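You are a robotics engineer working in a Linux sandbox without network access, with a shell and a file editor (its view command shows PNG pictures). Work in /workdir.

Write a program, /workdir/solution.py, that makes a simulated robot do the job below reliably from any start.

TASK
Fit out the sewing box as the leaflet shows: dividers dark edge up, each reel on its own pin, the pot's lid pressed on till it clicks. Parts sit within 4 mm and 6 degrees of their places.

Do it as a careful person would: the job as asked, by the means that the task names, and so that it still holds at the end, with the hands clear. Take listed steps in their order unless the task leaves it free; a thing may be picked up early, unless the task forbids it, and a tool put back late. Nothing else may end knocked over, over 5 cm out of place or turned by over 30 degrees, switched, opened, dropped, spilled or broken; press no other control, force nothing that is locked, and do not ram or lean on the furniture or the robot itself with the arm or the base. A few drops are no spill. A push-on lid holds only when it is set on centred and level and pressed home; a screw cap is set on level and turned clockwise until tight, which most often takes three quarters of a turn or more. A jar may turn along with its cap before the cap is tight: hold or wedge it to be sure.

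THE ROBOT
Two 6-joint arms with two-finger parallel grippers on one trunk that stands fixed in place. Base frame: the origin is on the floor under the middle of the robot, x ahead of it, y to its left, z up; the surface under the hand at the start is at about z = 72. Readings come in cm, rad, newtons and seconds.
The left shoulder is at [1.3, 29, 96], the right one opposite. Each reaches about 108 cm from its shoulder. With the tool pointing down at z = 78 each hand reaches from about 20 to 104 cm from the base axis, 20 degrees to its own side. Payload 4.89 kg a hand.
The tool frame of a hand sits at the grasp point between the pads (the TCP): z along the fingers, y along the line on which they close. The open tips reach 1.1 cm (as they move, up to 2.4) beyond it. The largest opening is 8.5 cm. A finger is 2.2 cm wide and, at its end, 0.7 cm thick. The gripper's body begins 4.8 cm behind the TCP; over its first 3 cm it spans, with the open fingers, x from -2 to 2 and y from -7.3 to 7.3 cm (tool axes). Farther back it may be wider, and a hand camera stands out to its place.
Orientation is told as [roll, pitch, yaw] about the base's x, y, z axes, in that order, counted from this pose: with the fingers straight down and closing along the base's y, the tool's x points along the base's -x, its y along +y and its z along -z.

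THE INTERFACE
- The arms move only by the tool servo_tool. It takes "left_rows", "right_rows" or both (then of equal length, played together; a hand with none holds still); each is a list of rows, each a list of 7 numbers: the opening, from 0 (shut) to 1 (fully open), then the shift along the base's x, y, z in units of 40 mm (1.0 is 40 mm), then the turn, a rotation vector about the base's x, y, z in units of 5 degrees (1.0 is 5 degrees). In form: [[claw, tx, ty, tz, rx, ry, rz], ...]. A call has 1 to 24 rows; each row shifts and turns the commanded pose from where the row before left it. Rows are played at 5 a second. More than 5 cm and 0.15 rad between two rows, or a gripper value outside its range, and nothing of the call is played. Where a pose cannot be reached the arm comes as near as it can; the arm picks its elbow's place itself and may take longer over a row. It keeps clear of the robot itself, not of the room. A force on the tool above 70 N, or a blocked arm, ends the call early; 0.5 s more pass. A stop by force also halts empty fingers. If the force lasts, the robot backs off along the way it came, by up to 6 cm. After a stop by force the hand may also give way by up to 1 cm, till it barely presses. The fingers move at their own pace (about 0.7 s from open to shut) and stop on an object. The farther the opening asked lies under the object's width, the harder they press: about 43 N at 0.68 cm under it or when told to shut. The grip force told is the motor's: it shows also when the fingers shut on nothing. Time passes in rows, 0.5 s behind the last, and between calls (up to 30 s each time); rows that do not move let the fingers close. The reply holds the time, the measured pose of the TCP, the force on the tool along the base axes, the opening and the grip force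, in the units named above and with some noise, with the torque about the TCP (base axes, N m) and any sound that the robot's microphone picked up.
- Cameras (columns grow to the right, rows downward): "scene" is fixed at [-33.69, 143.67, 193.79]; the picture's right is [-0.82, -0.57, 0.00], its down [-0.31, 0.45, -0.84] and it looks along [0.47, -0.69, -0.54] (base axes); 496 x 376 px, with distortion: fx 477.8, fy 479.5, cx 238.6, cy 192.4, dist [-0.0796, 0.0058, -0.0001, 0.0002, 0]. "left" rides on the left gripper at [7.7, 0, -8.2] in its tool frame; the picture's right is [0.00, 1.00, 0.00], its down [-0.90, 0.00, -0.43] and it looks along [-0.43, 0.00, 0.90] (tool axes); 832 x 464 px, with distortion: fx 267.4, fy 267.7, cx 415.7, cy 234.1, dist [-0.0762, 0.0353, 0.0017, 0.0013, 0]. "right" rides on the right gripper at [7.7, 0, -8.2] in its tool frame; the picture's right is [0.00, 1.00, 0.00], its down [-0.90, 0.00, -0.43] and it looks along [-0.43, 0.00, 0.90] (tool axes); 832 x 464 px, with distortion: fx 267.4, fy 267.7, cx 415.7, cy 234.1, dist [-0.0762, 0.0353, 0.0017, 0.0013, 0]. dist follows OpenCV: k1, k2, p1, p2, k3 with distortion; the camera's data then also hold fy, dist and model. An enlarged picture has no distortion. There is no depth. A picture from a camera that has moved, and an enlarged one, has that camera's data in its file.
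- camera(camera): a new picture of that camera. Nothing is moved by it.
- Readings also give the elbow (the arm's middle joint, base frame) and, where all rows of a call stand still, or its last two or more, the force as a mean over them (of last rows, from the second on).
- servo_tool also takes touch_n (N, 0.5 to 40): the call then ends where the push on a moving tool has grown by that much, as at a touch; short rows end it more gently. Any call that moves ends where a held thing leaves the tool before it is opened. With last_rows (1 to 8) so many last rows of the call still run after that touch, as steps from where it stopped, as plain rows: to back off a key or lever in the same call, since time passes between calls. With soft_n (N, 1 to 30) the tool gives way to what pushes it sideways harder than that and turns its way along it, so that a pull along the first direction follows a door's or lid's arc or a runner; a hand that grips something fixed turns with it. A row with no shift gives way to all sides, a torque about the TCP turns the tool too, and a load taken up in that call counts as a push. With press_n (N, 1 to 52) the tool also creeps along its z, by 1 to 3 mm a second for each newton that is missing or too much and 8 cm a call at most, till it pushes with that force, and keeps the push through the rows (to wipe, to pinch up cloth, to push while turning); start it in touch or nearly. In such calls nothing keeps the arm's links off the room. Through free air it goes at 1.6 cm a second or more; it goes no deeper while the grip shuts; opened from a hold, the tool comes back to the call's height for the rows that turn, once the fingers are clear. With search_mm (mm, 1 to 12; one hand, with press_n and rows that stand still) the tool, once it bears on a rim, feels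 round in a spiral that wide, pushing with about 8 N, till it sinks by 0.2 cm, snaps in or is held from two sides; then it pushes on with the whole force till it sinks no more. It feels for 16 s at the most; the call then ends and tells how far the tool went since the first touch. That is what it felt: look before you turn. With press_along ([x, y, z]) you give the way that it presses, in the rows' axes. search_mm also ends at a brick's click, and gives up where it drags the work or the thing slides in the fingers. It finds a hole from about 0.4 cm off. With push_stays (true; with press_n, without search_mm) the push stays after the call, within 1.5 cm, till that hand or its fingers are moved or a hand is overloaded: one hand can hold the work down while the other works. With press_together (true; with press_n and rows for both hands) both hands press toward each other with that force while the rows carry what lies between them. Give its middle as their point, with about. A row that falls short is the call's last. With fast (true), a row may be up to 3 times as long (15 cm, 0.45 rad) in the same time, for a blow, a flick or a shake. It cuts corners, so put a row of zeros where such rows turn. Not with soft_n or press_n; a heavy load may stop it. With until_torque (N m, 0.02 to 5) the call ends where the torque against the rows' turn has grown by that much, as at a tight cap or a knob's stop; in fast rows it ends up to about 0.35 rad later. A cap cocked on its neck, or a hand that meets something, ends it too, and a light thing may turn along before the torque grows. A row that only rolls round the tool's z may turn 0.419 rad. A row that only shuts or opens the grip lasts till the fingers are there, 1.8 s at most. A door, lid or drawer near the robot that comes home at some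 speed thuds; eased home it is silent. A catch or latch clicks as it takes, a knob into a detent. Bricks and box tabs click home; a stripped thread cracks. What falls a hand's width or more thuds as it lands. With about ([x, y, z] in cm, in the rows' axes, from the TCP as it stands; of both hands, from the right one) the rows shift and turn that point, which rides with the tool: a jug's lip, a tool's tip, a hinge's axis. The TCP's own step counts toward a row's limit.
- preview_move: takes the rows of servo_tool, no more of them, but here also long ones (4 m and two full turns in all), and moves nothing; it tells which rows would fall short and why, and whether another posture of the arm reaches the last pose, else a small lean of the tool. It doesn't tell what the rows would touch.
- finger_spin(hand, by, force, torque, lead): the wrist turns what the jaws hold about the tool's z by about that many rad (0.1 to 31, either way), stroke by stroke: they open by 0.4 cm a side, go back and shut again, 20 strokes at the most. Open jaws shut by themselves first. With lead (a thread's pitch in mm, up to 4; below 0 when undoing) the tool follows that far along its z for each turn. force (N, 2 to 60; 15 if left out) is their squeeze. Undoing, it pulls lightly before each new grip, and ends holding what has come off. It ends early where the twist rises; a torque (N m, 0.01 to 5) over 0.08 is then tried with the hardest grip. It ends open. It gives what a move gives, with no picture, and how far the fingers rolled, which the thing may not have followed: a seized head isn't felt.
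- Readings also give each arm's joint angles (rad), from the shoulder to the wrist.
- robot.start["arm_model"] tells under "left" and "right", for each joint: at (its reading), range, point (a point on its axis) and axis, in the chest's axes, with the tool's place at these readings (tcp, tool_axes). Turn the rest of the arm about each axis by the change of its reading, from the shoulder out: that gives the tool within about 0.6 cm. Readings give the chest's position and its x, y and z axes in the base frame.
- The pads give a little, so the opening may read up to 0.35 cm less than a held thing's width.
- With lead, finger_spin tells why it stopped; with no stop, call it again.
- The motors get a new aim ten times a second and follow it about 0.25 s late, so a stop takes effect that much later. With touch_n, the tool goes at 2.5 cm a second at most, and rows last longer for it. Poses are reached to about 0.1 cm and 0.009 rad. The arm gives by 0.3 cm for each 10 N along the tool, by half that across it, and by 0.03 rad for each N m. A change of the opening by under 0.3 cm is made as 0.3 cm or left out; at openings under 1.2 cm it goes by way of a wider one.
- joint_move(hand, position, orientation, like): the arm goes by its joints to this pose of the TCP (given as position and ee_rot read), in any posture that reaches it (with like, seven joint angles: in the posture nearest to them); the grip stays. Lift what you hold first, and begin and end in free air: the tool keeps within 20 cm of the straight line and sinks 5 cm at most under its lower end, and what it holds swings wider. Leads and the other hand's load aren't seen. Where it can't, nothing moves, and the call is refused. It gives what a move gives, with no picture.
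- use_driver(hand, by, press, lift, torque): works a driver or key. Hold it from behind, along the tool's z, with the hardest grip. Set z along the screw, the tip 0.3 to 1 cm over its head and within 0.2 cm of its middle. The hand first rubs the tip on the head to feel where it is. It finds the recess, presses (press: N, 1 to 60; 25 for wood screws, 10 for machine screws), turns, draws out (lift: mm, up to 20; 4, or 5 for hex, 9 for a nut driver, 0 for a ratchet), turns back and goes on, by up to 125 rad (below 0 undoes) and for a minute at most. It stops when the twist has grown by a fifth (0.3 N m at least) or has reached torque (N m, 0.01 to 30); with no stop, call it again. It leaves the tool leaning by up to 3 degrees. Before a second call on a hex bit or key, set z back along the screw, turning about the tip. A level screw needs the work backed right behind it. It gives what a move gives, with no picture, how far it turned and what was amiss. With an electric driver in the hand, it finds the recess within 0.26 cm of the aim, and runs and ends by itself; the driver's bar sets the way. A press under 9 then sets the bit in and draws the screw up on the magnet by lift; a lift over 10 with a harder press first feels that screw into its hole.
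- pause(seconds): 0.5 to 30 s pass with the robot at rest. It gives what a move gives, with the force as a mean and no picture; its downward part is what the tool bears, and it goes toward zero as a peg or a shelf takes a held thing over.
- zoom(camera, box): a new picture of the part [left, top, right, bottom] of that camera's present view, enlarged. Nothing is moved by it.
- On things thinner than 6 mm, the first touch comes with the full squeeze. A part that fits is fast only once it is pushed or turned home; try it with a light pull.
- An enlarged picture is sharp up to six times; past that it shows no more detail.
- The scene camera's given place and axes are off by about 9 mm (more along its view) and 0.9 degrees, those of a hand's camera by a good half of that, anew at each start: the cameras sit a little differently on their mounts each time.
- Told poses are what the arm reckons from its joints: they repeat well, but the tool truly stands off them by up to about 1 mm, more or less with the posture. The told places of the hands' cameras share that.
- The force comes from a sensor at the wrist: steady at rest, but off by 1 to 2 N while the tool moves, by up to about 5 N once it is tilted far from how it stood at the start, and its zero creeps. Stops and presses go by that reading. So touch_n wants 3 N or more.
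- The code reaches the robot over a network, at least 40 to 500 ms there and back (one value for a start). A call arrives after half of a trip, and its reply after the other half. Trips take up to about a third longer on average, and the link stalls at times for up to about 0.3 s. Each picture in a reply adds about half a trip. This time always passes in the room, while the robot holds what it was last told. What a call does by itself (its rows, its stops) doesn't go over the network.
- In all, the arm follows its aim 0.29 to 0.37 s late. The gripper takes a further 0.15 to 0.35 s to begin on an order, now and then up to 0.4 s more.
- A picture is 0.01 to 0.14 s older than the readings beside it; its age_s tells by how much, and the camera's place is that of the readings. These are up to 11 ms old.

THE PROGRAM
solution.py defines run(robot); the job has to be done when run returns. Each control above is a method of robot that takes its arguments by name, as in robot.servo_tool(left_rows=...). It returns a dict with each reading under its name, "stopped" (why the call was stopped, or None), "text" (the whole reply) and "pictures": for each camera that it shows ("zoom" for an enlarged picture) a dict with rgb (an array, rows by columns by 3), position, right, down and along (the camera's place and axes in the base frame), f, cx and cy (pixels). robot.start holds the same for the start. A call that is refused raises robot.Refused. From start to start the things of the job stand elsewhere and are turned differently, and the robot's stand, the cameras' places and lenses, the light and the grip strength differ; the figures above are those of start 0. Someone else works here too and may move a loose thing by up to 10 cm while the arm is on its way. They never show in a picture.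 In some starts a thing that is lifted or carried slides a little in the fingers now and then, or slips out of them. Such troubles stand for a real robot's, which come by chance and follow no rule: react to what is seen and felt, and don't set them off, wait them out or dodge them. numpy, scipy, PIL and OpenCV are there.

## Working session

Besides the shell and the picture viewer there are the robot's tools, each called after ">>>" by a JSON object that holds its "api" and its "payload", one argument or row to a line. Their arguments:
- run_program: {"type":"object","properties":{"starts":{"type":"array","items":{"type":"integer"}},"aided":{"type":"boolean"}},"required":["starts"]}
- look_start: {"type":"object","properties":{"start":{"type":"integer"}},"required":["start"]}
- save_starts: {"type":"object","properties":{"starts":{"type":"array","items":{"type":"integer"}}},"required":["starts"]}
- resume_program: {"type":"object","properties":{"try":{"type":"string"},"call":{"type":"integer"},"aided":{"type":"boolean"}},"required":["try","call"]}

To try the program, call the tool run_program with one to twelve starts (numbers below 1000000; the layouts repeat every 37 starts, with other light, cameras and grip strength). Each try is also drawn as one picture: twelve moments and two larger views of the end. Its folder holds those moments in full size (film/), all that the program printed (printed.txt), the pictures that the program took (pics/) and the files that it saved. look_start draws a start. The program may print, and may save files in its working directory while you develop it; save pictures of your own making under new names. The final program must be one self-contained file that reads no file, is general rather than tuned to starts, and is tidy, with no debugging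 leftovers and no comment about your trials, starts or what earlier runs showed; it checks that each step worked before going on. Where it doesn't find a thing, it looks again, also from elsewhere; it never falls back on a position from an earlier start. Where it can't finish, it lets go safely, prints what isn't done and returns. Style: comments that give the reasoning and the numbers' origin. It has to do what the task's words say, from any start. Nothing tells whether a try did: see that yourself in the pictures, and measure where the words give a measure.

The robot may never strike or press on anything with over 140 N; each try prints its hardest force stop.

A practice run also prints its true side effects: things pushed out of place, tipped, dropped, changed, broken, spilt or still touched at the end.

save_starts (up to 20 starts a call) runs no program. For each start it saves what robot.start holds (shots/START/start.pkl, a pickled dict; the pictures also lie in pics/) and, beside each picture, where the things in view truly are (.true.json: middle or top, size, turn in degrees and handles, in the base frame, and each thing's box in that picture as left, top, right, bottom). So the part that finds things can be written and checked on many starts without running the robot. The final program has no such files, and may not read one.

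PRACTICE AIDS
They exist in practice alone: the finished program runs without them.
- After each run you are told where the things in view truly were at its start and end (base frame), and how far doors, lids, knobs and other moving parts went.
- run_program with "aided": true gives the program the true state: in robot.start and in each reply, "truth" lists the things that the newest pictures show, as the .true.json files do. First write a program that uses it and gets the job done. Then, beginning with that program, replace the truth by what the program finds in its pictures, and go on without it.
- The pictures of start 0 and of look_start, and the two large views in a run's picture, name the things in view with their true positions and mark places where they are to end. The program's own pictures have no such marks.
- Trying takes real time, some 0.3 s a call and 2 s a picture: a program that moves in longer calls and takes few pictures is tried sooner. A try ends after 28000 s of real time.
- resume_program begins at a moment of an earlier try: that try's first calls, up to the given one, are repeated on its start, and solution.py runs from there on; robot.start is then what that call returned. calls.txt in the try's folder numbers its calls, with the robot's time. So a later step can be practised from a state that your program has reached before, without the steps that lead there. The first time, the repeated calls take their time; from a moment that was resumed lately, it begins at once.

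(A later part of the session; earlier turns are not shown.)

```bash
cd /workdir && cat src/g_job.py
```

```text
# --------------------------------------------------------------------------- the job

TRAY_OFFSET = 27  # from the middle of the box to that of a tray set down beside it
CARRY = 20  # the tool's height over the table while it turns a fallen part, which may hang down by 10 cm
LEANS = rad([-50, 45])  # of a tool down at the table: further back the wrist would meet it, further forward the camera


@dataclass(eq=False)
class Part:
    name: str
    kind: Kind
    seat: np.ndarray  # where it belongs, in the box's frame
    side: int  # the side of the box on which it is looked for first
    pose: np.ndarray = None  # where it was last seen while loose
    fitted: np.ndarray = None  # where it sits in the box's frame, once that has been checked
    last: np.ndarray = None  # where to look first, once it has been lost
    avoid: list = field(default_factory=list)  # tool poses at which taking it has failed


def leaflet():
    """The parts and their places, in the leaflet's order."""
    def seat(column, row, z=FLOOR, yaw=np.pi / 2):
        return pose((column * PITCH_X, row * PITCH_Y, z), UP * yaw)

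    parts = [Part(f"{name} long divider", LONG, seat(0, row, yaw=0), -1) for name, row in (("back", 0.5), ("front", -0.5))]
    parts += [Part(f"{name} short divider", SHORT, seat(column, 0), -1) for name, column in (("left", -0.5), ("right", 0.5))]
    for row, colours in ((1, ("red", "orange", "yellow")), (0, ("green", "blue", "purple"))):
        parts += [Part(f"{colour} reel", reel_kind(colour), seat(k - 1, row), 1) for k, colour in enumerate(colours)]
    return parts + [Part("pincushion", CUSHION, seat(-0.996, -0.995), 1), Part("button pot", POT, seat(0, -1), 1),
                    Part("thimble", THIMBLE, seat(1, -1, PEG_TOP - 2.0), 1), Part("lid", LID, seat(0, -1, 4.45), 1)]


def cheapest_first(options):
    return sorted(options, key=lambda option: option[0])


def twins(kind, T):
    """All the poses in which the thing looks as it does at T."""
    return [T @ pose(turn=UP * a) for a in np.arange(0, 6.28, kind.period or rad(15))]


def grip_pose(kind, lean):
    """The tool's pose in the part's frame. The pads, 1.1 cm to each side, are centred on what they cover."""
    lowest = kind.clear + 1.1 * abs(np.sin(lean))
    middle = (lowest + min(kind.height, 4.4)) / 2
    return tool_pose((kind.grip_x, 0, middle), 0, lean) @ pose(UP * ((middle - lowest) / np.cos(lean) - tip_reach(kind.width)))


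@dataclass
class Pick:
    """A way to pick up a fallen part, and to set it down again better."""
    tool: np.ndarray
    width: float
    spare: float  # the fingers may be stopped this far short and still hold it
    lean: float  # of the tool, as it sets the part down
    flat: bool  # a divider, squarely held by its two long edges
    cost: float
    out: tuple = (0, 0, 1)  # the direction from which the fingers come


def picks(kind, T):
    """Yields grips that close level. Leaning the tool then turns the part about that line, by up to 80 degrees."""
    shape, divider = kind.shape, kind in DIVIDERS
    size, lines = np.ptp(shape.corners, axis=0), []
    for edge in (T[:3, 2], T[:3, 1], *(X[:3, 0] for X in twins(kind, T))):
        y = np.cross(UP, edge)
        if norm(y) > 0.3 and all(unit(y) @ other < 0.995 for other in lines):
            lines += [unit(y), -unit(y)]
    if divider:
        spots = [(k * size[0], 0, size[2] / 2) for k in (0, -0.28, 0.28, -0.42, 0.42)]
    else:
        spots = [(0, 0, k * min(size[2], 4.4)) for k in (0.72, 0.5)]
    for y, (rank, spot) in itertools.product(lines, enumerate(spots)):
        across, width, spot = abs(y @ T[:3, :3]), np.ptp(apply(T, shape.corners) @ y), apply(T, spot)
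        spot += y * (y @ (apply(T, shape.middle) - spot))
        skew = np.arccos(min(1, max(across[2], across[:2].max() if kind.period else norm(across[:2]))))
        if width > OPEN - 1.2 or skew > (0.8 if divider else 0.45):
            continue
        # `square` is the lean at which the tool would point straight at the part's top, or else at a side.
        ahead, endwise = np.cross(y, UP), across[2] > 0.7
        top = T[:3, 0 if endwise or divider else 2]
        square = np.arctan2(-top @ ahead, top[2])
        if endwise or divider:
            square = wrap(square, np.pi / 2) * bool(kind.period)
        section = apply(T, shape.corners * (not divider, 1, 1))[:, 2] + divider * (spot - apply(T, shape.middle))[2]
        for lean in {np.clip(square, rad(-25), rad(35)), *([] if divider else rad([-25, 0, 30]))}:
            # Let go less than 27 degrees from a face, it settles on that face; each quarter turn left takes another round.
            wanted = [(abs(k), wrap(lean - square - k * np.pi / 2)) for k in (0, 1, -1, 2)]
            rounds, ideal = next(option for option in wanted if LEANS[0] - rad(27) < option[1] < LEANS[1] + rad(27))
            final = np.clip(ideal, *LEANS)
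            bite = min(spot[2] - section.min() - 0.08, 0.3 + endwise if divider else 0.9)
            tool = tool_pose(spot, np.arctan2(ahead[1], ahead[0]), lean) @ pose(-UP * tip_reach(width))
            tool = shifted(tool, UP * (1.1 * abs(np.sin(lean)) * (not divider) - bite))
            cost = 1.5 * (rounds + endwise) + 3 * skew + 1.5 * abs(ideal - final) + 0.5 * abs(lean) + 0.1 * rank
            for aside in (0,) if divider else (0, -0.6, 0.6):
                yield Pick(shifted(tool, aside * ahead), width, max(bite - 0.25, 0.25), final, divider and endwise and skew < 0.14, cost + abs(aside))


def slanted_picks(kind, T):
    """A block that lies on a corner has no level line to close along. These grips slant with it, by up to 46 degrees."""
    middle = apply(T, kind.shape.middle)
    for axis in T[:3, :2].T:
        if kind is CUSHION and 0.15 < abs(axis[2]) < 0.72:
            levelling = unit(np.cross(UP, axis)) * np.arcsin(axis[2])
            for pick in picks(kind, turned(T, middle, levelling)):
                yield replace(pick, tool=turned(pick.tool, middle, -levelling), out=pose(turn=-levelling)[:3, 2],
                              cost=pick.cost + 0.3 + norm(levelling))


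def deviation(kind, T, seat):
    """How far a part's middle is from its place, and by what angle it is off."""
    angle = min(norm(turn_between(X, seat)) for X in twins(kind, T)) if kind.period else np.arccos(min(T[:3, 2] @ seat[:3, 2], 1))
    return norm(apply(T - seat, kind.shape.middle)), angle


class Job:
    def __init__(self, robot):
        self.hands = [Hand(robot, name) for name in ("left", "right")]
        self.troubles = (Trouble, robot.Refused)
        self.hand = self.hands[0]  # the one at work; the other is parked
        self.parts = leaflet()
        self.pot = next(p for p in self.parts if p.kind is POT)
        self.box = None
        self.part = None  # the one being worked on
        self.source = None  # the pose from which it was taken
        self.held = None  # its pose in the tool's frame, while it is in the fingers

    # ---- getting about

    @property
    def forward(self):
        return yaw_of(self.box) + np.pi / 2

    def contents(self, but=None):
        return [(p.kind.shape, self.box @ p.fitted) for p in self.parts if p is not but and p.fitted is not None]

    def things(self, but=None):
        loose = [(p.kind.shape, p.pose) for p in self.parts if p is not but and p.pose is not None]
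        return [(BOX.shape, self.box), *self.contents(but), *loose]

    def route(self, goal, *beyond):
        """Up, across and down; by way of the box if the arm would meet its own body. None if there is no way there and beyond."""
        hand = self.hand
        start, end = (at_height(T, max(T[2, 3], hand.table + HOVER)) for T in (hand.T, goal))
        over_box = at_height(tool_pose(self.box[:3, 3], self.forward), max(start[2, 3], end[2, 3]))
        ways = [start, end, goal], [start, over_box, end, goal]
        return next((way for way in ways if hand.can_go(*way, *beyond)), None)

    def travel(self, goal, *beyond, tolerance=0.3):
        """Goes there if there is a way; returns whether there was."""
        way = self.route(goal, *beyond)
        if way:
            self.hand.go(*way, tolerance=tolerance)
        return bool(way)

    def use(self, hand):
        if hand is not self.hand:
            self.hand.park()
            self.hand = hand
        if not hand.calibrated:
            self.calibrate()

    def nearest_hand(self, point):
        return min(self.hands, key=lambda hand: norm((point - hand.base)[:2]) - 10 * (hand is self.hand))

    def view_from(self, point, turn, lean, distance):
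        """Moves the camera over a point, leaning more or less where the reach wants that."""
        self.hand.asked = OPEN
        leans = [lean + extra for extra in (0, 10, -10, 20, -20, 30) if -25 <= lean + extra <= 45]
        return any(self.travel(self.hand.view_pose(point, self.forward + rad(turn), rad(a), distance), tolerance=3) for a in leans)

    def look_round(self, point, reach):
        """Three pictures from well apart, which fix all six freedoms of a thing."""
        patch, views = point + circle(reach, 0, reach), []
        for turn, lean in ((0, 5), (60, 35), (-60, 35), (0, 40), (30, 30), (-30, 30)):
            if len(views) < 3 and self.view_from(point, turn, lean, 17 + reach):
                views.append(self.hand.look(patch, 0))
        if len(views) < 2:
            raise Trouble("the camera cannot be brought round it")
        return views

    # ---- the box

    def find_box(self):
        """Looks down on its last place, or else out from the parking places, first ahead and then to the sides."""
        if self.hand.calibrated:
            with suppress(Trouble):
                self.view_from(apply(self.box, UP * 2.5), 0, 5, 30)
                return self.check_box(self.hand.look(apply(self.box, BOX.shape.corners), 6))
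        for turn in (0, -0.7, 0.7):
            found = []
            for hand in self.hands:
                hand.park()
                heading = turn * np.sign(hand.base[1])
                hand.go(tool_pose(hand.T[:3, 3], heading))
                ahead = pose(hand.T[:3, 3] + (15 * np.cos(heading), 15 * np.sin(heading), 0))
                found += self.box_sightings(hand.look(), ahead, 55)
            quality, T = best_of(found)
            if quality > SEEN:
                self.box = T
                return self.use(self.nearest_hand(apply(T, (-TRAY_OFFSET, 0, 0))))
        raise Trouble("the box is not in sight")

    def calibrate(self):
        """Finds how the camera truly sits on the hand: from all sides it must see the box in one place.

        Turning about the vertical shows its sideways errors, and leaning shows those along the tool.
        """
        hand, sightings, tints = self.hand, [], []
        rim = BOX.paint[0][1][::8]
        table = np.vstack([line((-10, y, 0), (10, y, 0), 20) for y in (-13, -12, -11, 11, 12, 13)])

        def misfit(x):
            box, correction = pose(x[:3], UP * x[3]), pose(x[4:7], x[7:])
            gaps = [apply(told @ correction @ seen - box, rim).ravel() / 0.05 for told, seen in sightings]
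            # The mounts are stated to be off by about 0.5 cm and 0.5 degrees.
            return np.concatenate([*gaps, x[4:7] / 0.5, x[7:] / 0.01, [(x[2] - TABLE) / 0.3]])

        gap = np.inf
        for turn, lean, distance in ((0, 5, 32), (0, 30, 22), (70, 10, 25), (0, -15, 24), (-70, 10, 25), (-30, 25, 22), (30, 25, 22)):
            if len(sightings) == 5 or not self.view_from(apply(self.box, UP * 2.5), turn, lean, distance):
                continue
            view = hand.look(apply(self.box, BOX.shape.corners), 1 if sightings else 6)
            T = self.spot_box(view, depth=1.8)
            T, share = fit([view], self.filled_box.shape, T, [1, 1, 1, 0.03, 0.03, 0.03], (), (0.3, 0.2, 0.12, 0.08, 0.06))
            if share > SEEN:
                sightings.append((view.told, inverse(view.camera) @ T))
                tints.append(view.colours(apply(T, table), [(BOX.shape, T)]) / hand.gains)
                x = least_squares(misfit, np.r_[T[:3, 3], yaw_of(T), np.zeros(6)], x_scale="jac").x
                self.box, hand.correction, hand.table = pose(x[:3], UP * x[3]), pose(x[4:7], x[7:]), x[2]
                gap = 0.05 * abs(misfit(x)[:-7]).max()
        if len(sightings) < 3 or gap > 0.25:
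            raise Trouble(f"the {hand.name} camera's views of the box do not agree")
        tints = np.vstack(tints)
        hand.gains = np.clip(TABLE_TINT / np.median(tints / (tints[:, :1] + 1e-3), axis=0), 0.85, 1.15)
        hand.calibrated = True

    @property
    def filled_box(self):
        return replace(BOX, shape=BOX.shape.holding([(p.kind.shape, p.fitted) for p in self.parts if p.fitted is not None]))

    def box_sightings(self, view, near, reach, depth=1.8):
        """Once parts hide its pins, it is taken to be the same way round as before."""
        kind = self.filled_box
        found = locate_box(view, kind, at_height(near, self.hand.table), reach, self.in_hand(), depth)
        return [(quality, T) for quality, T in found if not kind.shape.load or T[:3, 0] @ self.box[:3, 0] > 0]

    def spot_box(self, view, depth=0.0):
        """Someone may have moved the box by 10 cm, so it is sought 14 cm round its last place."""
        quality, T = best_of(self.box_sightings(view, self.box, 14, depth))
        return T if quality > 0.3 else self.box

    def check_box(self, view):
        """Measures the box anew. It is light, and gives way a little at each part."""
        def refit(T):
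            _, T = track([view], kind, T, self.in_hand(), 0.4)
            return fit([view], kind.shape, T, [0.2, 0.2, 0.1, 0.002, 0.002, 0.02], self.in_hand(), (0.08, 0.06))[::-1]

        kind = self.filled_box
        share, T = refit(self.box)
        # Moved by just one compartment, it would still show two thirds of its edges in place.
        if share < 0.72:
            share, T = best_of([(share, T), refit(T), refit(self.spot_box(view))])
        if share < SEEN:
            raise Trouble("the box is not where it was")
        self.box = pose(apply(T, UP * RIM) - UP * RIM, UP * yaw_of(T))

    def in_hand(self):
        return [] if self.held is None else [(self.part.kind.shape, self.hand.T @ self.held)]

    # ---- finding and taking a part

    def survey(self, point, turn=0, reach=14):
        """Looks at a patch of the table from two places and notes all the loose parts on it."""
        self.use(self.nearest_hand(point))
        hand, rest = self.hand, pose((*point[:2], self.hand.table + TRAY_FLOOR), UP * self.forward)
        patch = apply(rest, [(x, y, z) for x in (-reach, reach) for y in (-reach, reach) for z in (0, 3)])
        views = [hand.look(patch, 0) for lean in (0, 25) if self.view_from(rest[:3, 3], turn, lean, 2.2 * reach)]
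        # Of two like parts the later is served first, so that the one that is missing is missed at once.
        waiting = [p for p in self.parts[::-1] if p.fitted is None]
< truncated lines 283-511 >
... pace=0.1)
        hand.feel(self.slanted(part, rim - 0.3, 0.3, 0, nudge), force=4, pace=0.25)
        # On its way down it takes the pot back to the middle of the compartment.
        hand.feel(self.over_seat(part, rim - 0.5), self.over_seat(part, rim - 1.1), force=5, pace=0.1)

    def put_in(self, part):
        hand = self.hand
        lower = self.lower_divider if part.kind in DIVIDERS else self.lower_lid if part.kind is LID else self.lower
        for x, y in ((0, 0), (0, 0), (0.1, 0.1), (-0.1, -0.1), (0.1, -0.1), (-0.1, 0.1)):
            self.line_up(part)
            lower(part, self.box[:3, :2] @ (x, y))
            self.check_grip(part)
            if self.gap(part) < part.kind.seated:
                part.fitted = part.seat
                self.let_go()
                return
        raise Trouble("it does not go into its place")

    def let_go(self):
        """Opens no wider than a compartment allows, and rises clear."""
        hand, self.held = self.hand, None
        hand.jaws(hand.opening + 0.55)
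        hand.play(hand.path([at_height(hand.T, max(hand.T[2, 3], hand.table + HOVER + 1))], 1.0) + [STILL])

    def accept(self, part, T):
        """Notes a part as fitted if pose T is well within the task's 4 mm and 6 degrees of its place."""
        off, angle = deviation(part.kind, T, self.box @ part.seat)
        if off < 0.35 and angle < rad(4):
            part.pose, part.fitted = None, inverse(self.box) @ T

    def check_seats(self, parts):
        """Looks whether parts sit in their places; in doubt, again from all sides."""
        self.hand.jaws(OPEN)
        view = self.hand.look(apply(self.box, BOX.shape.corners))
        self.check_box(view)
        for part in parts:
            shape, seat = part.kind.shape, self.box @ part.seat
            part.fitted, part.last = None, apply(seat, shape.middle)
            for doubt in (False, True):
                if part.fitted is None:
                    views = self.look_round(part.last, shape.radius + 2) if doubt else [view]
                    T, share = fit(views, shape, seat, [0.15, 0.15, 0.1, 0.01, 0.02, 0.02], self.things(part), (0.3, 0.2, 0.1, 0.07))
                    if share > 0.4:
                        self.accept(part, T)
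            if part.fitted is None:
                raise Trouble(f"the {part.name} does not sit in its place")

    def press_lid(self, part):
        """Presses on the lid's middle with both fingertips, harder each time, till it clicks."""
        hand = self.hand
        hand.jaws(1.5)
        top = apply(self.box @ part.fitted, UP * (LID.height + tip_reach(1.5)))
        goal = tool_pose(top, self.forward)
        hand.go(at_height(goal, hand.T[2, 3]), shifted(goal, UP * 1.5))
        hand.feel(shifted(goal, -UP * 0.5), force=4, pace=0.12)
        for force in (15, 25, 35, 45, 52):
            if not self.clicked():
                hand.play([STILL] * 6, press_n=force)
        hand.feel(shifted(hand.T, UP * 0.5), force=40)
        self.let_go()
        if not self.clicked():
            part.fitted = None
            raise Trouble("it did not click")

    def clicked(self):
        return any("snap" in sound or "click" in sound for sound in self.hand.sounds)

    # ---- a part that has fallen

    def salvage(self, part, point):
        """Looks for a part that lies anyhow near `point`, or stands hemmed in, and stands it on the bare table."""
        kind = part.kind
        for _ in range(10):
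            T, part.pose = self.find_fallen(part, point), None
            if T is None:
                return
            if kind.reversible and T[2, 2] < 0:
                T = kind.flipped(T)
            part.last = apply(T, kind.shape.middle)
            hemmed_in = sum(norm((failed - T)[:2, 3]) < 3 for failed in part.avoid) > 1
            if tilt_of(T) < rad(4) and T[2, 3] < self.hand.table + TRAY_FLOOR + 0.3 and not hemmed_in:
                part.pose = self.set_down(T)
            elif kind is not LID:
                self.accept(part, T)
            if part.pose is not None or part.fitted is not None:
                return
            pick = self.pick_up(part, T)
            if pick and pick.flat:
                self.hand_over(part)
            elif pick:
                self.lay_down(part, pick.lean)
            point = part.last
            self.use(self.nearest_hand(point))
        raise Trouble("it could not be stood up")

    def find_fallen(self, part, point):
        """A wide search, unless the part is known roughly, and then a close one. Returns its pose."""
        kind, others, T = part.kind, self.things(part), part.pose
        if T is None:
            point = np.r_[point[:2], self.hand.table + 3.5]
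            quality, T = best_of(locate_fallen(self.look_round(point, 16), kind, point, 16, others))
            if quality < 0.15:
                return None
        point = apply(T, kind.shape.middle)
        views = self.look_round(point, kind.shape.radius + 3)
        found = [track_fallen(views, kind, T, others)]
        if found[0][0] < SURE:
            found += locate_fallen(views, kind, point, 5, others)
        quality, T = best_of(found)
        if quality < SEEN - 0.05 and part.pose is not None:
            part.pose = None
            return self.find_fallen(part, point)
        return T if quality > SEEN - 0.05 else None

    def pick_up(self, part, T):
        """Takes a fallen part by the grip that has most room and gains most. Returns that grip if it holds."""
        hand, kind, options = self.hand, part.kind, []
        for X in [T, kind.flipped(T)][:1 + kind.reversible]:
            for pick in (*picks(kind, X), *slanted_picks(kind, X)):
                cost = pick.cost + 8 * hand.clash(pick.tool, pick.width + 0.8, self.obstacles(part, pick.tool[:3, 3]))
                cost += 1.5 * sum(norm((pick.tool - failed)[:3, 3]) < 3 and abs(pick.tool[:3, 1] @ failed[:3, 1]) > 0.8 for failed in part.avoid)
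                options.append((cost + 0.1 * abs(hand.roll(pick.tool)), pick, X))
        for _, pick, X in cheapest_first(options):
            rise = np.divide(pick.out, pick.out[2])
            above = shifted(pick.tool, rise * max(4, hand.table + HOVER + 1 - pick.tool[2, 3]))
            hand.asked = pick.width + 0.8
            if self.travel(above, pick.tool):
                break
        else:
            raise Trouble("it lies where the hand cannot get at it")
        hand.settle(above, 0.06)
        if hand.feel(shifted(pick.tool, rise * 0.8), pace=0.4) or hand.feel(pick.tool, force=4, pace=0.12):
            if hand.T[2, 3] > pick.tool[2, 3] + pick.spare - 0.1:
                part.avoid.append(pick.tool)
                part.pose = T
                hand.go(above, pace=1)
                return None
            hand.go(shifted(hand.T, UP * 0.15))
        hand.grip(np.ptp(kind.shape.corners, axis=0)[:2].min())
        if kind in DIVIDERS and hand.opening < 1:
            # Taken askew, it has turned till the pads hold its faces.
            y = hand.T[:3, 1]
            X = turned(X, apply(X, kind.shape.middle), X[:3, 0] * np.arctan((y @ X[:3, 2]) / (y @ X[:3, 1])))
            pick.flat = False
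        self.held, self.source = inverse(hand.T) @ X, X
        hand.go(shifted(hand.T, UP * 1.5), pace=0.5)
        hand.go(*hand.ascent(CARRY), pace=1.5)
        return pick

    def bare_spots(self, part, near):
        """Free places on the table in front of the box and the trays. Within 38 cm of its shoulder an arm is cramped."""
        def cost(spot):
            return norm((spot - near)[:2]) + 3 * sum(max(0, 38 - norm((spot - hand.base)[:2])) for hand in self.hands)

        spots = apply(self.box, [(x, y, 0) for y in (-18, -21) for x in (0, -12, 12, -24, 24)])
        room = part.kind.shape.radius + 5
        return sorted((spot for spot in spots if all(norm(T[:3, 3] - spot) > room for _, T in self.things(part))), key=cost)

    def lay_down(self, part, lean):
        """Sets the held part on a bare spot, with the gripper's body away from the box."""
        hand, kind = self.hand, part.kind
        turns = (90, -90) if kind in DIVIDERS else (0, 30, -30, 60, -60, 85, -85)
        for spot, turn in itertools.product(self.bare_spots(part, (self.box + hand.T)[:3, 3] / 2), turns):
            tool = tool_pose(spot, self.forward + rad(turn) + np.pi * (lean < rad(-30)), lean)
            if kind in DIVIDERS and (tool @ self.held)[2, 2] < -0.7:
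                tool = tool @ pose(turn=(0.5, 0, 0))  # upside down, it is made to tip onto its face
            corners = apply(tool @ self.held, kind.shape.corners)
            tool = shifted(tool, spot - (*corners[:, :2].mean(axis=0), corners[:, 2].min()))
            free = hand.reaches(tool) and not hand.clash(tool, hand.opening, self.obstacles(part, spot))
            if free and self.travel(at_height(tool, hand.table + CARRY), tool, *self.retreat(tool)):
                return self.release_at(part, tool)
        raise Trouble("there is no bare spot to set it on")

    def retreat(self, tool):
        """The fingers draw back along themselves, and then rise and come upright."""
        back = tool @ pose(-UP * 4)
        return back, shifted(back, UP * 12), tool_pose(back[:3, 3] + UP * 12, heading_of(tool))

    def release_at(self, part, tool):
        """Lowers the held part till it bears on the table, and lets it go gently."""
        hand = self.hand
        hand.go(at_height(tool, hand.table + CARRY), shifted(tool, UP * 5), pace=2)
        if not (hand.feel(shifted(tool, UP * 1.0), pace=0.4) or hand.feel(shifted(tool, -UP * 1.5), force=4, pace=0.12)):
            raise Trouble("there is no table under it")
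        part.pose, self.held = hand.T @ self.held, None
        part.last = apply(part.pose, part.kind.shape.middle)
        hand.go(shifted(hand.T, UP * 0.1))
        hand.jaws(hand.opening + 0.5)
        hand.jaws(hand.opening + 1.5)
        hand.go(*self.retreat(hand.T), pace=1.5, tolerance=3)

    def hand_over(self, part):
        """No lean turns a flat divider on edge, so the other hand takes it by its faces in mid-air.

        The two tools stand at right angles, each tilted by 45 degrees toward its own side.
        """
        giver, taker = self.hand, next(hand for hand in self.hands if hand is not self.hand)
        x = inverse(self.held)[0, 3]
        options = []
        for rank, spot in enumerate(self.bare_spots(part, (giver.base + taker.base) / 2 + (45, 0, 0))):
            for yaw, heading in itertools.product(np.arange(8) * np.pi / 4, (0, np.pi)):
                taking = tool_pose((x - 7 * np.sign(x + 1), 0, 1.1 + tip_reach(0.5)), heading)
                station = pose(spot + UP * CARRY, UP * yaw) @ pose(turn=(-np.sign(self.held[2, 1]) * np.pi / 4, 0, 0))
                given, taken = station @ inverse(self.held), station @ taking
                stood = min((pose(spot, UP * (self.forward + turn)) @ taking for turn in rad([-75, 75, -105, 105])), key=lambda T: abs(taker.roll(T)))
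                apart = unit(taken[:2, 2]) @ unit(giver.base - taker.base)[:2]
                if apart > 0.5 and giver.reaches(given) and taker.reaches(taken) and taker.reaches(stood):
                    options.append((0.3 * rank - 2 * apart + 0.2 * abs(taker.roll(taken)), given, taken, stood))
        for _, given, taken, stood in cheapest_first(options):
            if giver.can_go(given):
                break
        else:
            return self.lay_down(part, 0)
        giver.go(given, pace=2)
        taker.asked = 3.0
        taker.go(taken @ pose(-UP * 15), taken @ pose(-UP * 3))
        taker.settle(taken @ pose(-UP * 3), 0.06)
        if taker.feel(taken, pace=0.3):
            taker.park()
            raise Trouble("the other hand met it on the way")
        taker.grip(part.kind.width)
        self.held, self.hand = inverse(taken) @ given @ self.held, taker
        giver.jaws(giver.opening + 2)
        giver.go(giver.T @ pose(-UP * 15))
        giver.park()
        self.release_at(part, stood)
        self.use(giver)

    # ---- the whole job

    def recover(self, part):
        """After a trouble: a part that is still held goes back to where it was taken; the hand rises clear."""
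        hand = self.hand
        if self.held is not None:
            # What falls lands a little behind the place where the arm comes to a halt.
            back = (self.source - hand.T)[:3, 3] * (1, 1, 0)
            part.last = hand.T[:3, 3] + back * min(1, 5 / (norm(back) + 1e-6))
            if hand.gripping:
                with suppress(Trouble):
                    hand.go(*hand.ascent(CARRY), pace=1)
                    tool = self.source @ inverse(self.held)
                    hand.go(at_height(tool, hand.T[2, 3]), shifted(tool, UP * CLEAR))
                    hand.settle(shifted(tool, UP * CLEAR))
                    hand.feel(shifted(tool, -UP * 0.5), pace=0.3)
                    part.last = self.source[:3, 3]
        elif part.pose is not None:
            part.last = part.pose[:3, 3]
        part.pose = None
        self.let_go()

    def fit_part(self, part):
        self.part, upset = part, part.last is not None
        for attempt in range(8):
            try:
                if attempt or self.box is None:
                    self.find_box()
                self.find(part, upset)
                if part.fitted is None:
                    self.take(part)
                    upset = True
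                    self.hand.sounds.clear()
                    self.put_in(part)
                else:
                    self.view_from(apply(self.box, UP * 2.5), 0, 5, 26)
                self.check_seats([part])
                if part.kind is LID:
                    self.press_lid(part)
                return
            except self.troubles as trouble:
                print(f"{part.name}: {trouble}")
                upset |= attempt > 0
                self.recover(part)
        part.fitted = None
        raise Trouble(f"the {part.name} could not be fitted")

    def work(self):
        """Fits the parts in order. A last look checks them all again; the lid hides the pot, and stands for it."""
        for _ in range(3):
            for part in self.undone():
                self.fit_part(part)
            try:
                self.view_from(apply(self.box, UP * 2.5), 0, 5, 26)
                return self.check_seats([part for part in self.parts if part is not self.pot])
            except self.troubles as trouble:
                print(f"last look: {trouble}")
                self.find_box()

    def undone(self):
        return [part for part in self.parts if part.fitted is None]


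def run(robot):
    job = Job(robot)
    try:
        job.work()
    except job.troubles as trouble:
        print(f"Stopped: {trouble}.")
    with suppress(*job.troubles):
        job.hand.park()
    undone = ", ".join(part.name for part in job.undone())
    print(f"Not fitted: {undone}." if undone else "The sewing box is fitted out.")
```

```bash
cd /workdir && sed -n 280,515p src/g_job.py
```

```text
        views = [hand.look(patch, 0) for lean in (0, 25) if self.view_from(rest[:3, 3], turn, lean, 2.2 * reach)]
        # Of two like parts the later is served first, so that the one that is missing is missed at once.
        waiting = [p for p in self.parts[::-1] if p.fitted is None]
        for part in waiting:
            if views and part.pose is not None and norm((part.pose - rest)[:2, 3]) < reach + 2:
                part.pose = None
        kinds = dict.fromkeys(p.kind for p in waiting if p.pose is None)
        found = [(*sighting, kind) for kind in kinds
                 for sighting in locate(views, kind, rest, reach + 2, (hand.table, rest[2, 3]), self.things(), 4 if kind in (*DIVIDERS, THIMBLE) else 2)]
        # The surest sightings claim their room first; long dividers before the short ones that would fit into them.
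        for quality, T, kind in sorted(found, key=lambda s: -s[0] - 0.1 * (s[2] is LONG)):
            part = next((p for p in waiting if p.kind is kind and p.pose is None), None)
            if part and quality > SEEN and not overlap(kind.shape, T, self.things()) and paint_match(views, kind, T, self.things()) > 0.4:
                part.pose = self.set_down(T)

    def set_down(self, T):
        """Levels a measured pose on the table or a tray, whichever is nearer."""
        z = min(self.hand.table, self.hand.table + TRAY_FLOOR, key=lambda z: abs(z - T[2, 3]))
        return pose((*T[:2, 3], z), UP * yaw_of(T))

    def find(self, part, upset):
        """Searches where it was last, on its side of the box, and then all round.

        A part that may have been `upset` is looked at from all sides even if it seems to stand.
        """
        def beside(x, y):
            return apply(self.box, (x * part.side, y, 0))

        searches = [] if part.last is None else [(part.last, 0, 15)]
        searches += [(beside(TRAY_OFFSET, 2), 0, 14), (beside(TRAY_OFFSET, 2), -40, 18)]
        searches += [(beside(x, y), 0, 16) for x, y in ((5, 0), (45, 2), (27, -16), (0, -16), (-27, 2))]
        for point, turn, reach in searches:
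            if part.pose is None and part.fitted is None:
                self.survey(point, turn, reach)
                if part.pose is None or upset:
                    self.salvage(part, point)
        if part.pose is None and part.fitted is None:
            raise Trouble("it is not in sight")

    def obstacles(self, part, point):
        """Points on and in the other things that are near enough to be in the gripper's way."""
        points = np.vstack([apply(T, np.vstack([shape.edges[:, :3], shape.corners, shape.filling])) for shape, T in self.things(part)])
        return points[norm(points - point) < 14]

    def ranked_twins(self, hand, part, T, grip, opening, heading, avoid=()):
        """The like poses of a part at which a grip is in reach, as (cost, pose). Those with room for it come first."""
        obstacles, options = self.obstacles(part, T[:3, 3]), []
        for X in twins(part.kind, T):
            tool = X @ grip
            if hand.reaches(tool) and hand.reaches(shifted(tool, UP * (CLEAR + 1))):
                cost = abs(wrap(heading_of(tool) - heading)) + 5 * hand.clash(tool, opening, obstacles)
                cost += 2 * sum(norm(turn_between(tool, failed)) < 0.6 for failed in avoid)
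                options.append((cost, X))
        return cheapest_first(options)

    def approach(self, part):
        """Chooses the hand and the grip, upright if the reach allows, and moves over the part. Returns the grip."""
        kind, options = part.kind, []
        for hand, lean in itertools.product(self.hands, rad([0, 5, 10, 15, 20, -10])):
            grip = grip_pose(kind, lean)
            # Facing the back of the box keeps the camera away from the leaflet.
            for putting, seat in self.ranked_twins(hand, part, self.box @ part.seat, grip, kind.width + 0.5, self.forward - 0.1)[:1]:
                cost = putting + 2 * abs(lean) + 0.8 * (hand is not self.hand)
                options += [(cost + taking, hand, grip, source, inverse(self.box) @ seat)
                            for taking, source in self.ranked_twins(hand, part, part.pose, grip, kind.width + 1.2, yaw_of(seat), part.avoid)]
        for _, hand, grip, source, seat in cheapest_first(options)[:80]:
            self.use(hand)
            hand.asked = min(kind.width + 3.5, OPEN)
            taking, putting = source @ grip, self.box @ seat @ grip
            if self.travel(at_height(taking, hand.table + HOVER), taking, *(shifted(T, UP * CLEAR) for T in (taking, putting)), putting):
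                part.pose, part.seat = source, seat
                return grip
        raise Trouble("no hand reaches both it and its place")

    def recheck(self, part, reach, least):
        """A close look at a loose part. Returns how far it is from where it was thought to be."""
        view = self.hand.look(apply(part.pose, part.kind.shape.corners), reach + 0.5)
        quality, T = track([view], part.kind, self.set_down(part.pose), self.things(part), reach)
        before, part.pose = part.pose, self.set_down(T)
        if quality < least:
            raise Trouble("it is no longer where it was")
        return norm(apply(part.pose - before, part.kind.shape.corners)[:, :2]).max()

    def take(self, part):
        kind = part.kind
        for _ in range(3):
            grip, hand = self.approach(part), self.hand
            if self.recheck(part, 1.0, least=0.45) < 0.6:
                break
        goal = part.pose @ grip
        hand.asked = kind.width + 1.2
        if hand.clash(goal, hand.asked, self.obstacles(part, goal[:3, 3])) > 0.4:
            part.avoid.append(goal)
            raise Trouble("there is no room for the fingers beside it")
        hand.go(at_height(goal, hand.T[2, 3]))
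        hand.settle(at_height(goal, hand.T[2, 3]), 0.06)
        if hand.feel(goal, force=5, pace=0.4) and hand.T[2, 3] > goal[2, 3] + 0.3:
            part.avoid.append(goal)
            raise Trouble("the fingers met something on their way down")
        # Between the fingers it stands in deep shade, and shows less of itself.
        if self.recheck(part, 0.5, least=0.25) > 0.35:
            raise Trouble("it has been moved")
        held = inverse(hand.T) @ part.pose
        hand.grip(kind.width)
        self.check_grip(part)
        self.held, self.source, part.pose = held, part.pose, None
        hand.go(shifted(hand.T, UP * 1.5), pace=0.6)

    def check_grip(self, part):
        if abs(self.hand.opening - part.kind.width) > 0.3:
            raise Trouble("it is not in the fingers")

    # ---- putting a part in

    def over_seat(self, part, height, aside=0.0):
        """The tool pose that holds the part over its place, with its foot at this height over the table."""
        return self.box @ at_height(part.seat, height) @ pose((aside, 0, 0)) @ inverse(self.held)

    def slanted(self, part, height, along, slant, nudge):
        """The tool pose that has the part's near edge at this height, and the rest of it higher."""
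        level = shifted(self.box @ at_height(part.seat, height) @ pose((along, 0, 0)), nudge)
        edge = apply(level, (part.kind.shape.corners[:, 0].min(), 0, 0))
        return turned(level, edge, -level[:3, 1] * rad(slant)) @ inverse(self.held)

    def measure_held(self, part, squared=False):
        """Measures the box and the part in the fingers from one camera pose, so that the camera's errors cancel."""
        hand, shape = self.hand, part.kind.shape
        self.check_grip(part)
        wide = hand.look(apply(self.box, BOX.shape.corners))
        points = apply(hand.T @ self.held, shape.edges[shape.edges[:, 0] < (-3.5 if part.kind in DIVIDERS else 2.5), :3])
        if part.kind is LID:
            points = np.vstack([points, apply(self.box @ self.pot.fitted, POT.shape.corners)])
        close = hand.look(points, 1.5 if part.kind in DIVIDERS else 1.0)
        best, share = fit_held(close, part.kind, hand.T @ self.held, squared)
        if share < 0.3:
            raise Trouble("it cannot be made out in the fingers")
        self.held = inverse(hand.T) @ best
        self.check_box(wide)
        if part.kind is LID:
            # The pot has 3 mm of play in its compartment, and the lid goes where the pot is.
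            others = self.things(self.pot) + self.in_hand()
            T = slide([close], POT.shape, [self.box @ self.pot.seat], grid((0.15, 0.35), 0.05, self.box[:3, :2].T), others)
            T, share = fit([close], POT.shape, T, [0.1, 0.1, 0.01, 0.002, 0.002, 0.002], others, (0.1, 0.07))
            if share > SEEN:
                self.pot.fitted = inverse(self.box) @ T

    def line_up(self, part):
        """Carries the part over its place and down to 1.5 cm above it, looking after each move."""
        hand, kind = self.hand, part.kind
        for _ in range(4):
            goal = self.over_seat(part, kind.entry + 1.5, kind.aside)
            high = shifted(goal, UP * (CLEAR - 1 - kind.entry))
            hand.go(at_height(hand.T, high[2, 3]), high, pace=2.5)
            if hand.feel(goal, force=5, pace=0.4):
                hand.go(shifted(hand.T, UP * 1.0), pace=0.5)
            self.measure_held(part)
            goal = self.over_seat(part, kind.entry + 1.5, kind.aside)
            if norm((goal - hand.T)[:2, 3]) < 0.6 and norm(turn_between(hand.T, goal)) < 0.06:
                return
        raise Trouble("it does not come to rest over its place")

    def gap(self, part):
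        """How far the held part's foot is above its seat."""
        return (self.hand.T @ self.held - self.box @ part.seat)[2, 3]

    def square_up(self, part, offset):
        """Set down on the rim beside its place, a part levels itself in the fingers and shows its true height."""
        hand, kind = self.hand, part.kind
        start = shifted(self.over_seat(part, kind.entry + 0.5), offset)
        hand.feel(at_height(start, hand.T[2, 3]), start, pace=0.3)
        if not hand.feel(shifted(start, -UP * 1.6), force=10, pace=0.12):
            raise Trouble("it did not come down on the rim")
        T = hand.T @ self.held
        self.held = inverse(hand.T) @ pose((*T[:2, 3], self.box[2, 3] + kind.entry), UP * yaw_of(T))
        hand.go(shifted(hand.T, UP * 1.0), self.over_seat(part, kind.entry + 1.2, kind.aside), pace=0.7)
        self.measure_held(part, squared=True)

    def ease(self, goals, force, shift, turn=STILL[1]):
        """Feels its way down. Where friction holds the part on a lead-in, it sways under a push of about 3 N."""
        hand = self.hand
        for scale in (1, 1.6):
            if not hand.feel(*goals, force=force, pace=0.1):
                return True
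            sways = [(k * scale * shift, k * scale * turn) for k in (1, 0, -1, -1, 0, 1)]
            hand.play([(-UP * 0.08, STILL[1]), *sways])
            goals = goals[-1:]
        return not hand.feel(*goals, force=force, pace=0.1)

    def lower(self, part, nudge):
        """Straight down over a pin or into a compartment."""
        hand = self.hand
        start = shifted(self.over_seat(part, part.kind.entry + 0.35), nudge)
        hand.feel(start)
        hand.settle(start)
        end = shifted(hand.T, -UP * (self.gap(part) + 0.3))
        if not hand.feel(shifted(hand.T, -UP * 0.8), force=4, pace=0.1):
            hand.feel(end, force=5, pace=0.2)

    def lower_divider(self, part, nudge):
        """A divider has 0.4 mm of play at each end and no lead-in there, so it goes in one end first."""
        def stage(depth, along, slant):
            return self.slanted(part, RIM - depth, along, slant, nudge)

        hand = self.hand
        self.square_up(part, -self.box[:3, :2] @ np.sign(part.seat[:2, 3].round(1)))
        x, y = (self.box @ part.seat)[:3, :2].T
        start = stage(-0.3, 0.13, 2)
        hand.feel(shifted(start, UP * 0.3), start, pace=0.3)
        hand.settle(start)
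        if not self.ease([stage(0.3, 0.13, 2)], 4, 0.12 * y):
            return
        # With the near end pressed against its wall, the far end has all the play to itself. It sways about the near one.
        if not self.ease([stage(0.3, -0.15, 2), stage(1.0, -0.2, 2), stage(1.1, -0.12, 0)], 6, 0.09 * y, 0.01 * UP):
            return
        # Half way down, the notches of crossing dividers meet.
        if self.ease([shifted(hand.T, -UP * (self.gap(part) - 0.6))], 8, 0.12 * x):
            hand.feel(shifted(hand.T, -UP * 1.2), force=9, pace=0.15)

    def lower_lid(self, part, nudge):
        """The lid has 0.5 mm of play and no lead-in. Its near edge is hooked over the pot first, and centres it."""
        def over_pot():
            return (self.box @ (self.pot.fitted - part.seat))[:3, 3] * (1, 1, 0)

        hand, rim = self.hand, part.kind.entry
        self.square_up(part, over_pot() + 0.4 * hand.T[:3, 1])
        nudge = nudge + over_pot()
        start = self.slanted(part, rim + 0.3, -0.35, 12, nudge)
        hand.go(shifted(start, UP * 0.3), start, pace=0.7)
        hand.settle(start)
        if hand.feel(shifted(start, -UP * 0.6), force=4, pace=0.1):
            return
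        hand.feel(self.slanted(part, rim - 0.3, 0.3, 12, nudge), force=4, pace=0.1)
        hand.feel(self.slanted(part, rim - 0.3, 0.3, 0, nudge), force=4, pace=0.25)
        # On its way down it takes the pot back to the middle of the compartment.
        hand.feel(self.over_seat(part, rim - 0.5), self.over_seat(part, rim - 1.1), force=5, pace=0.1)
```

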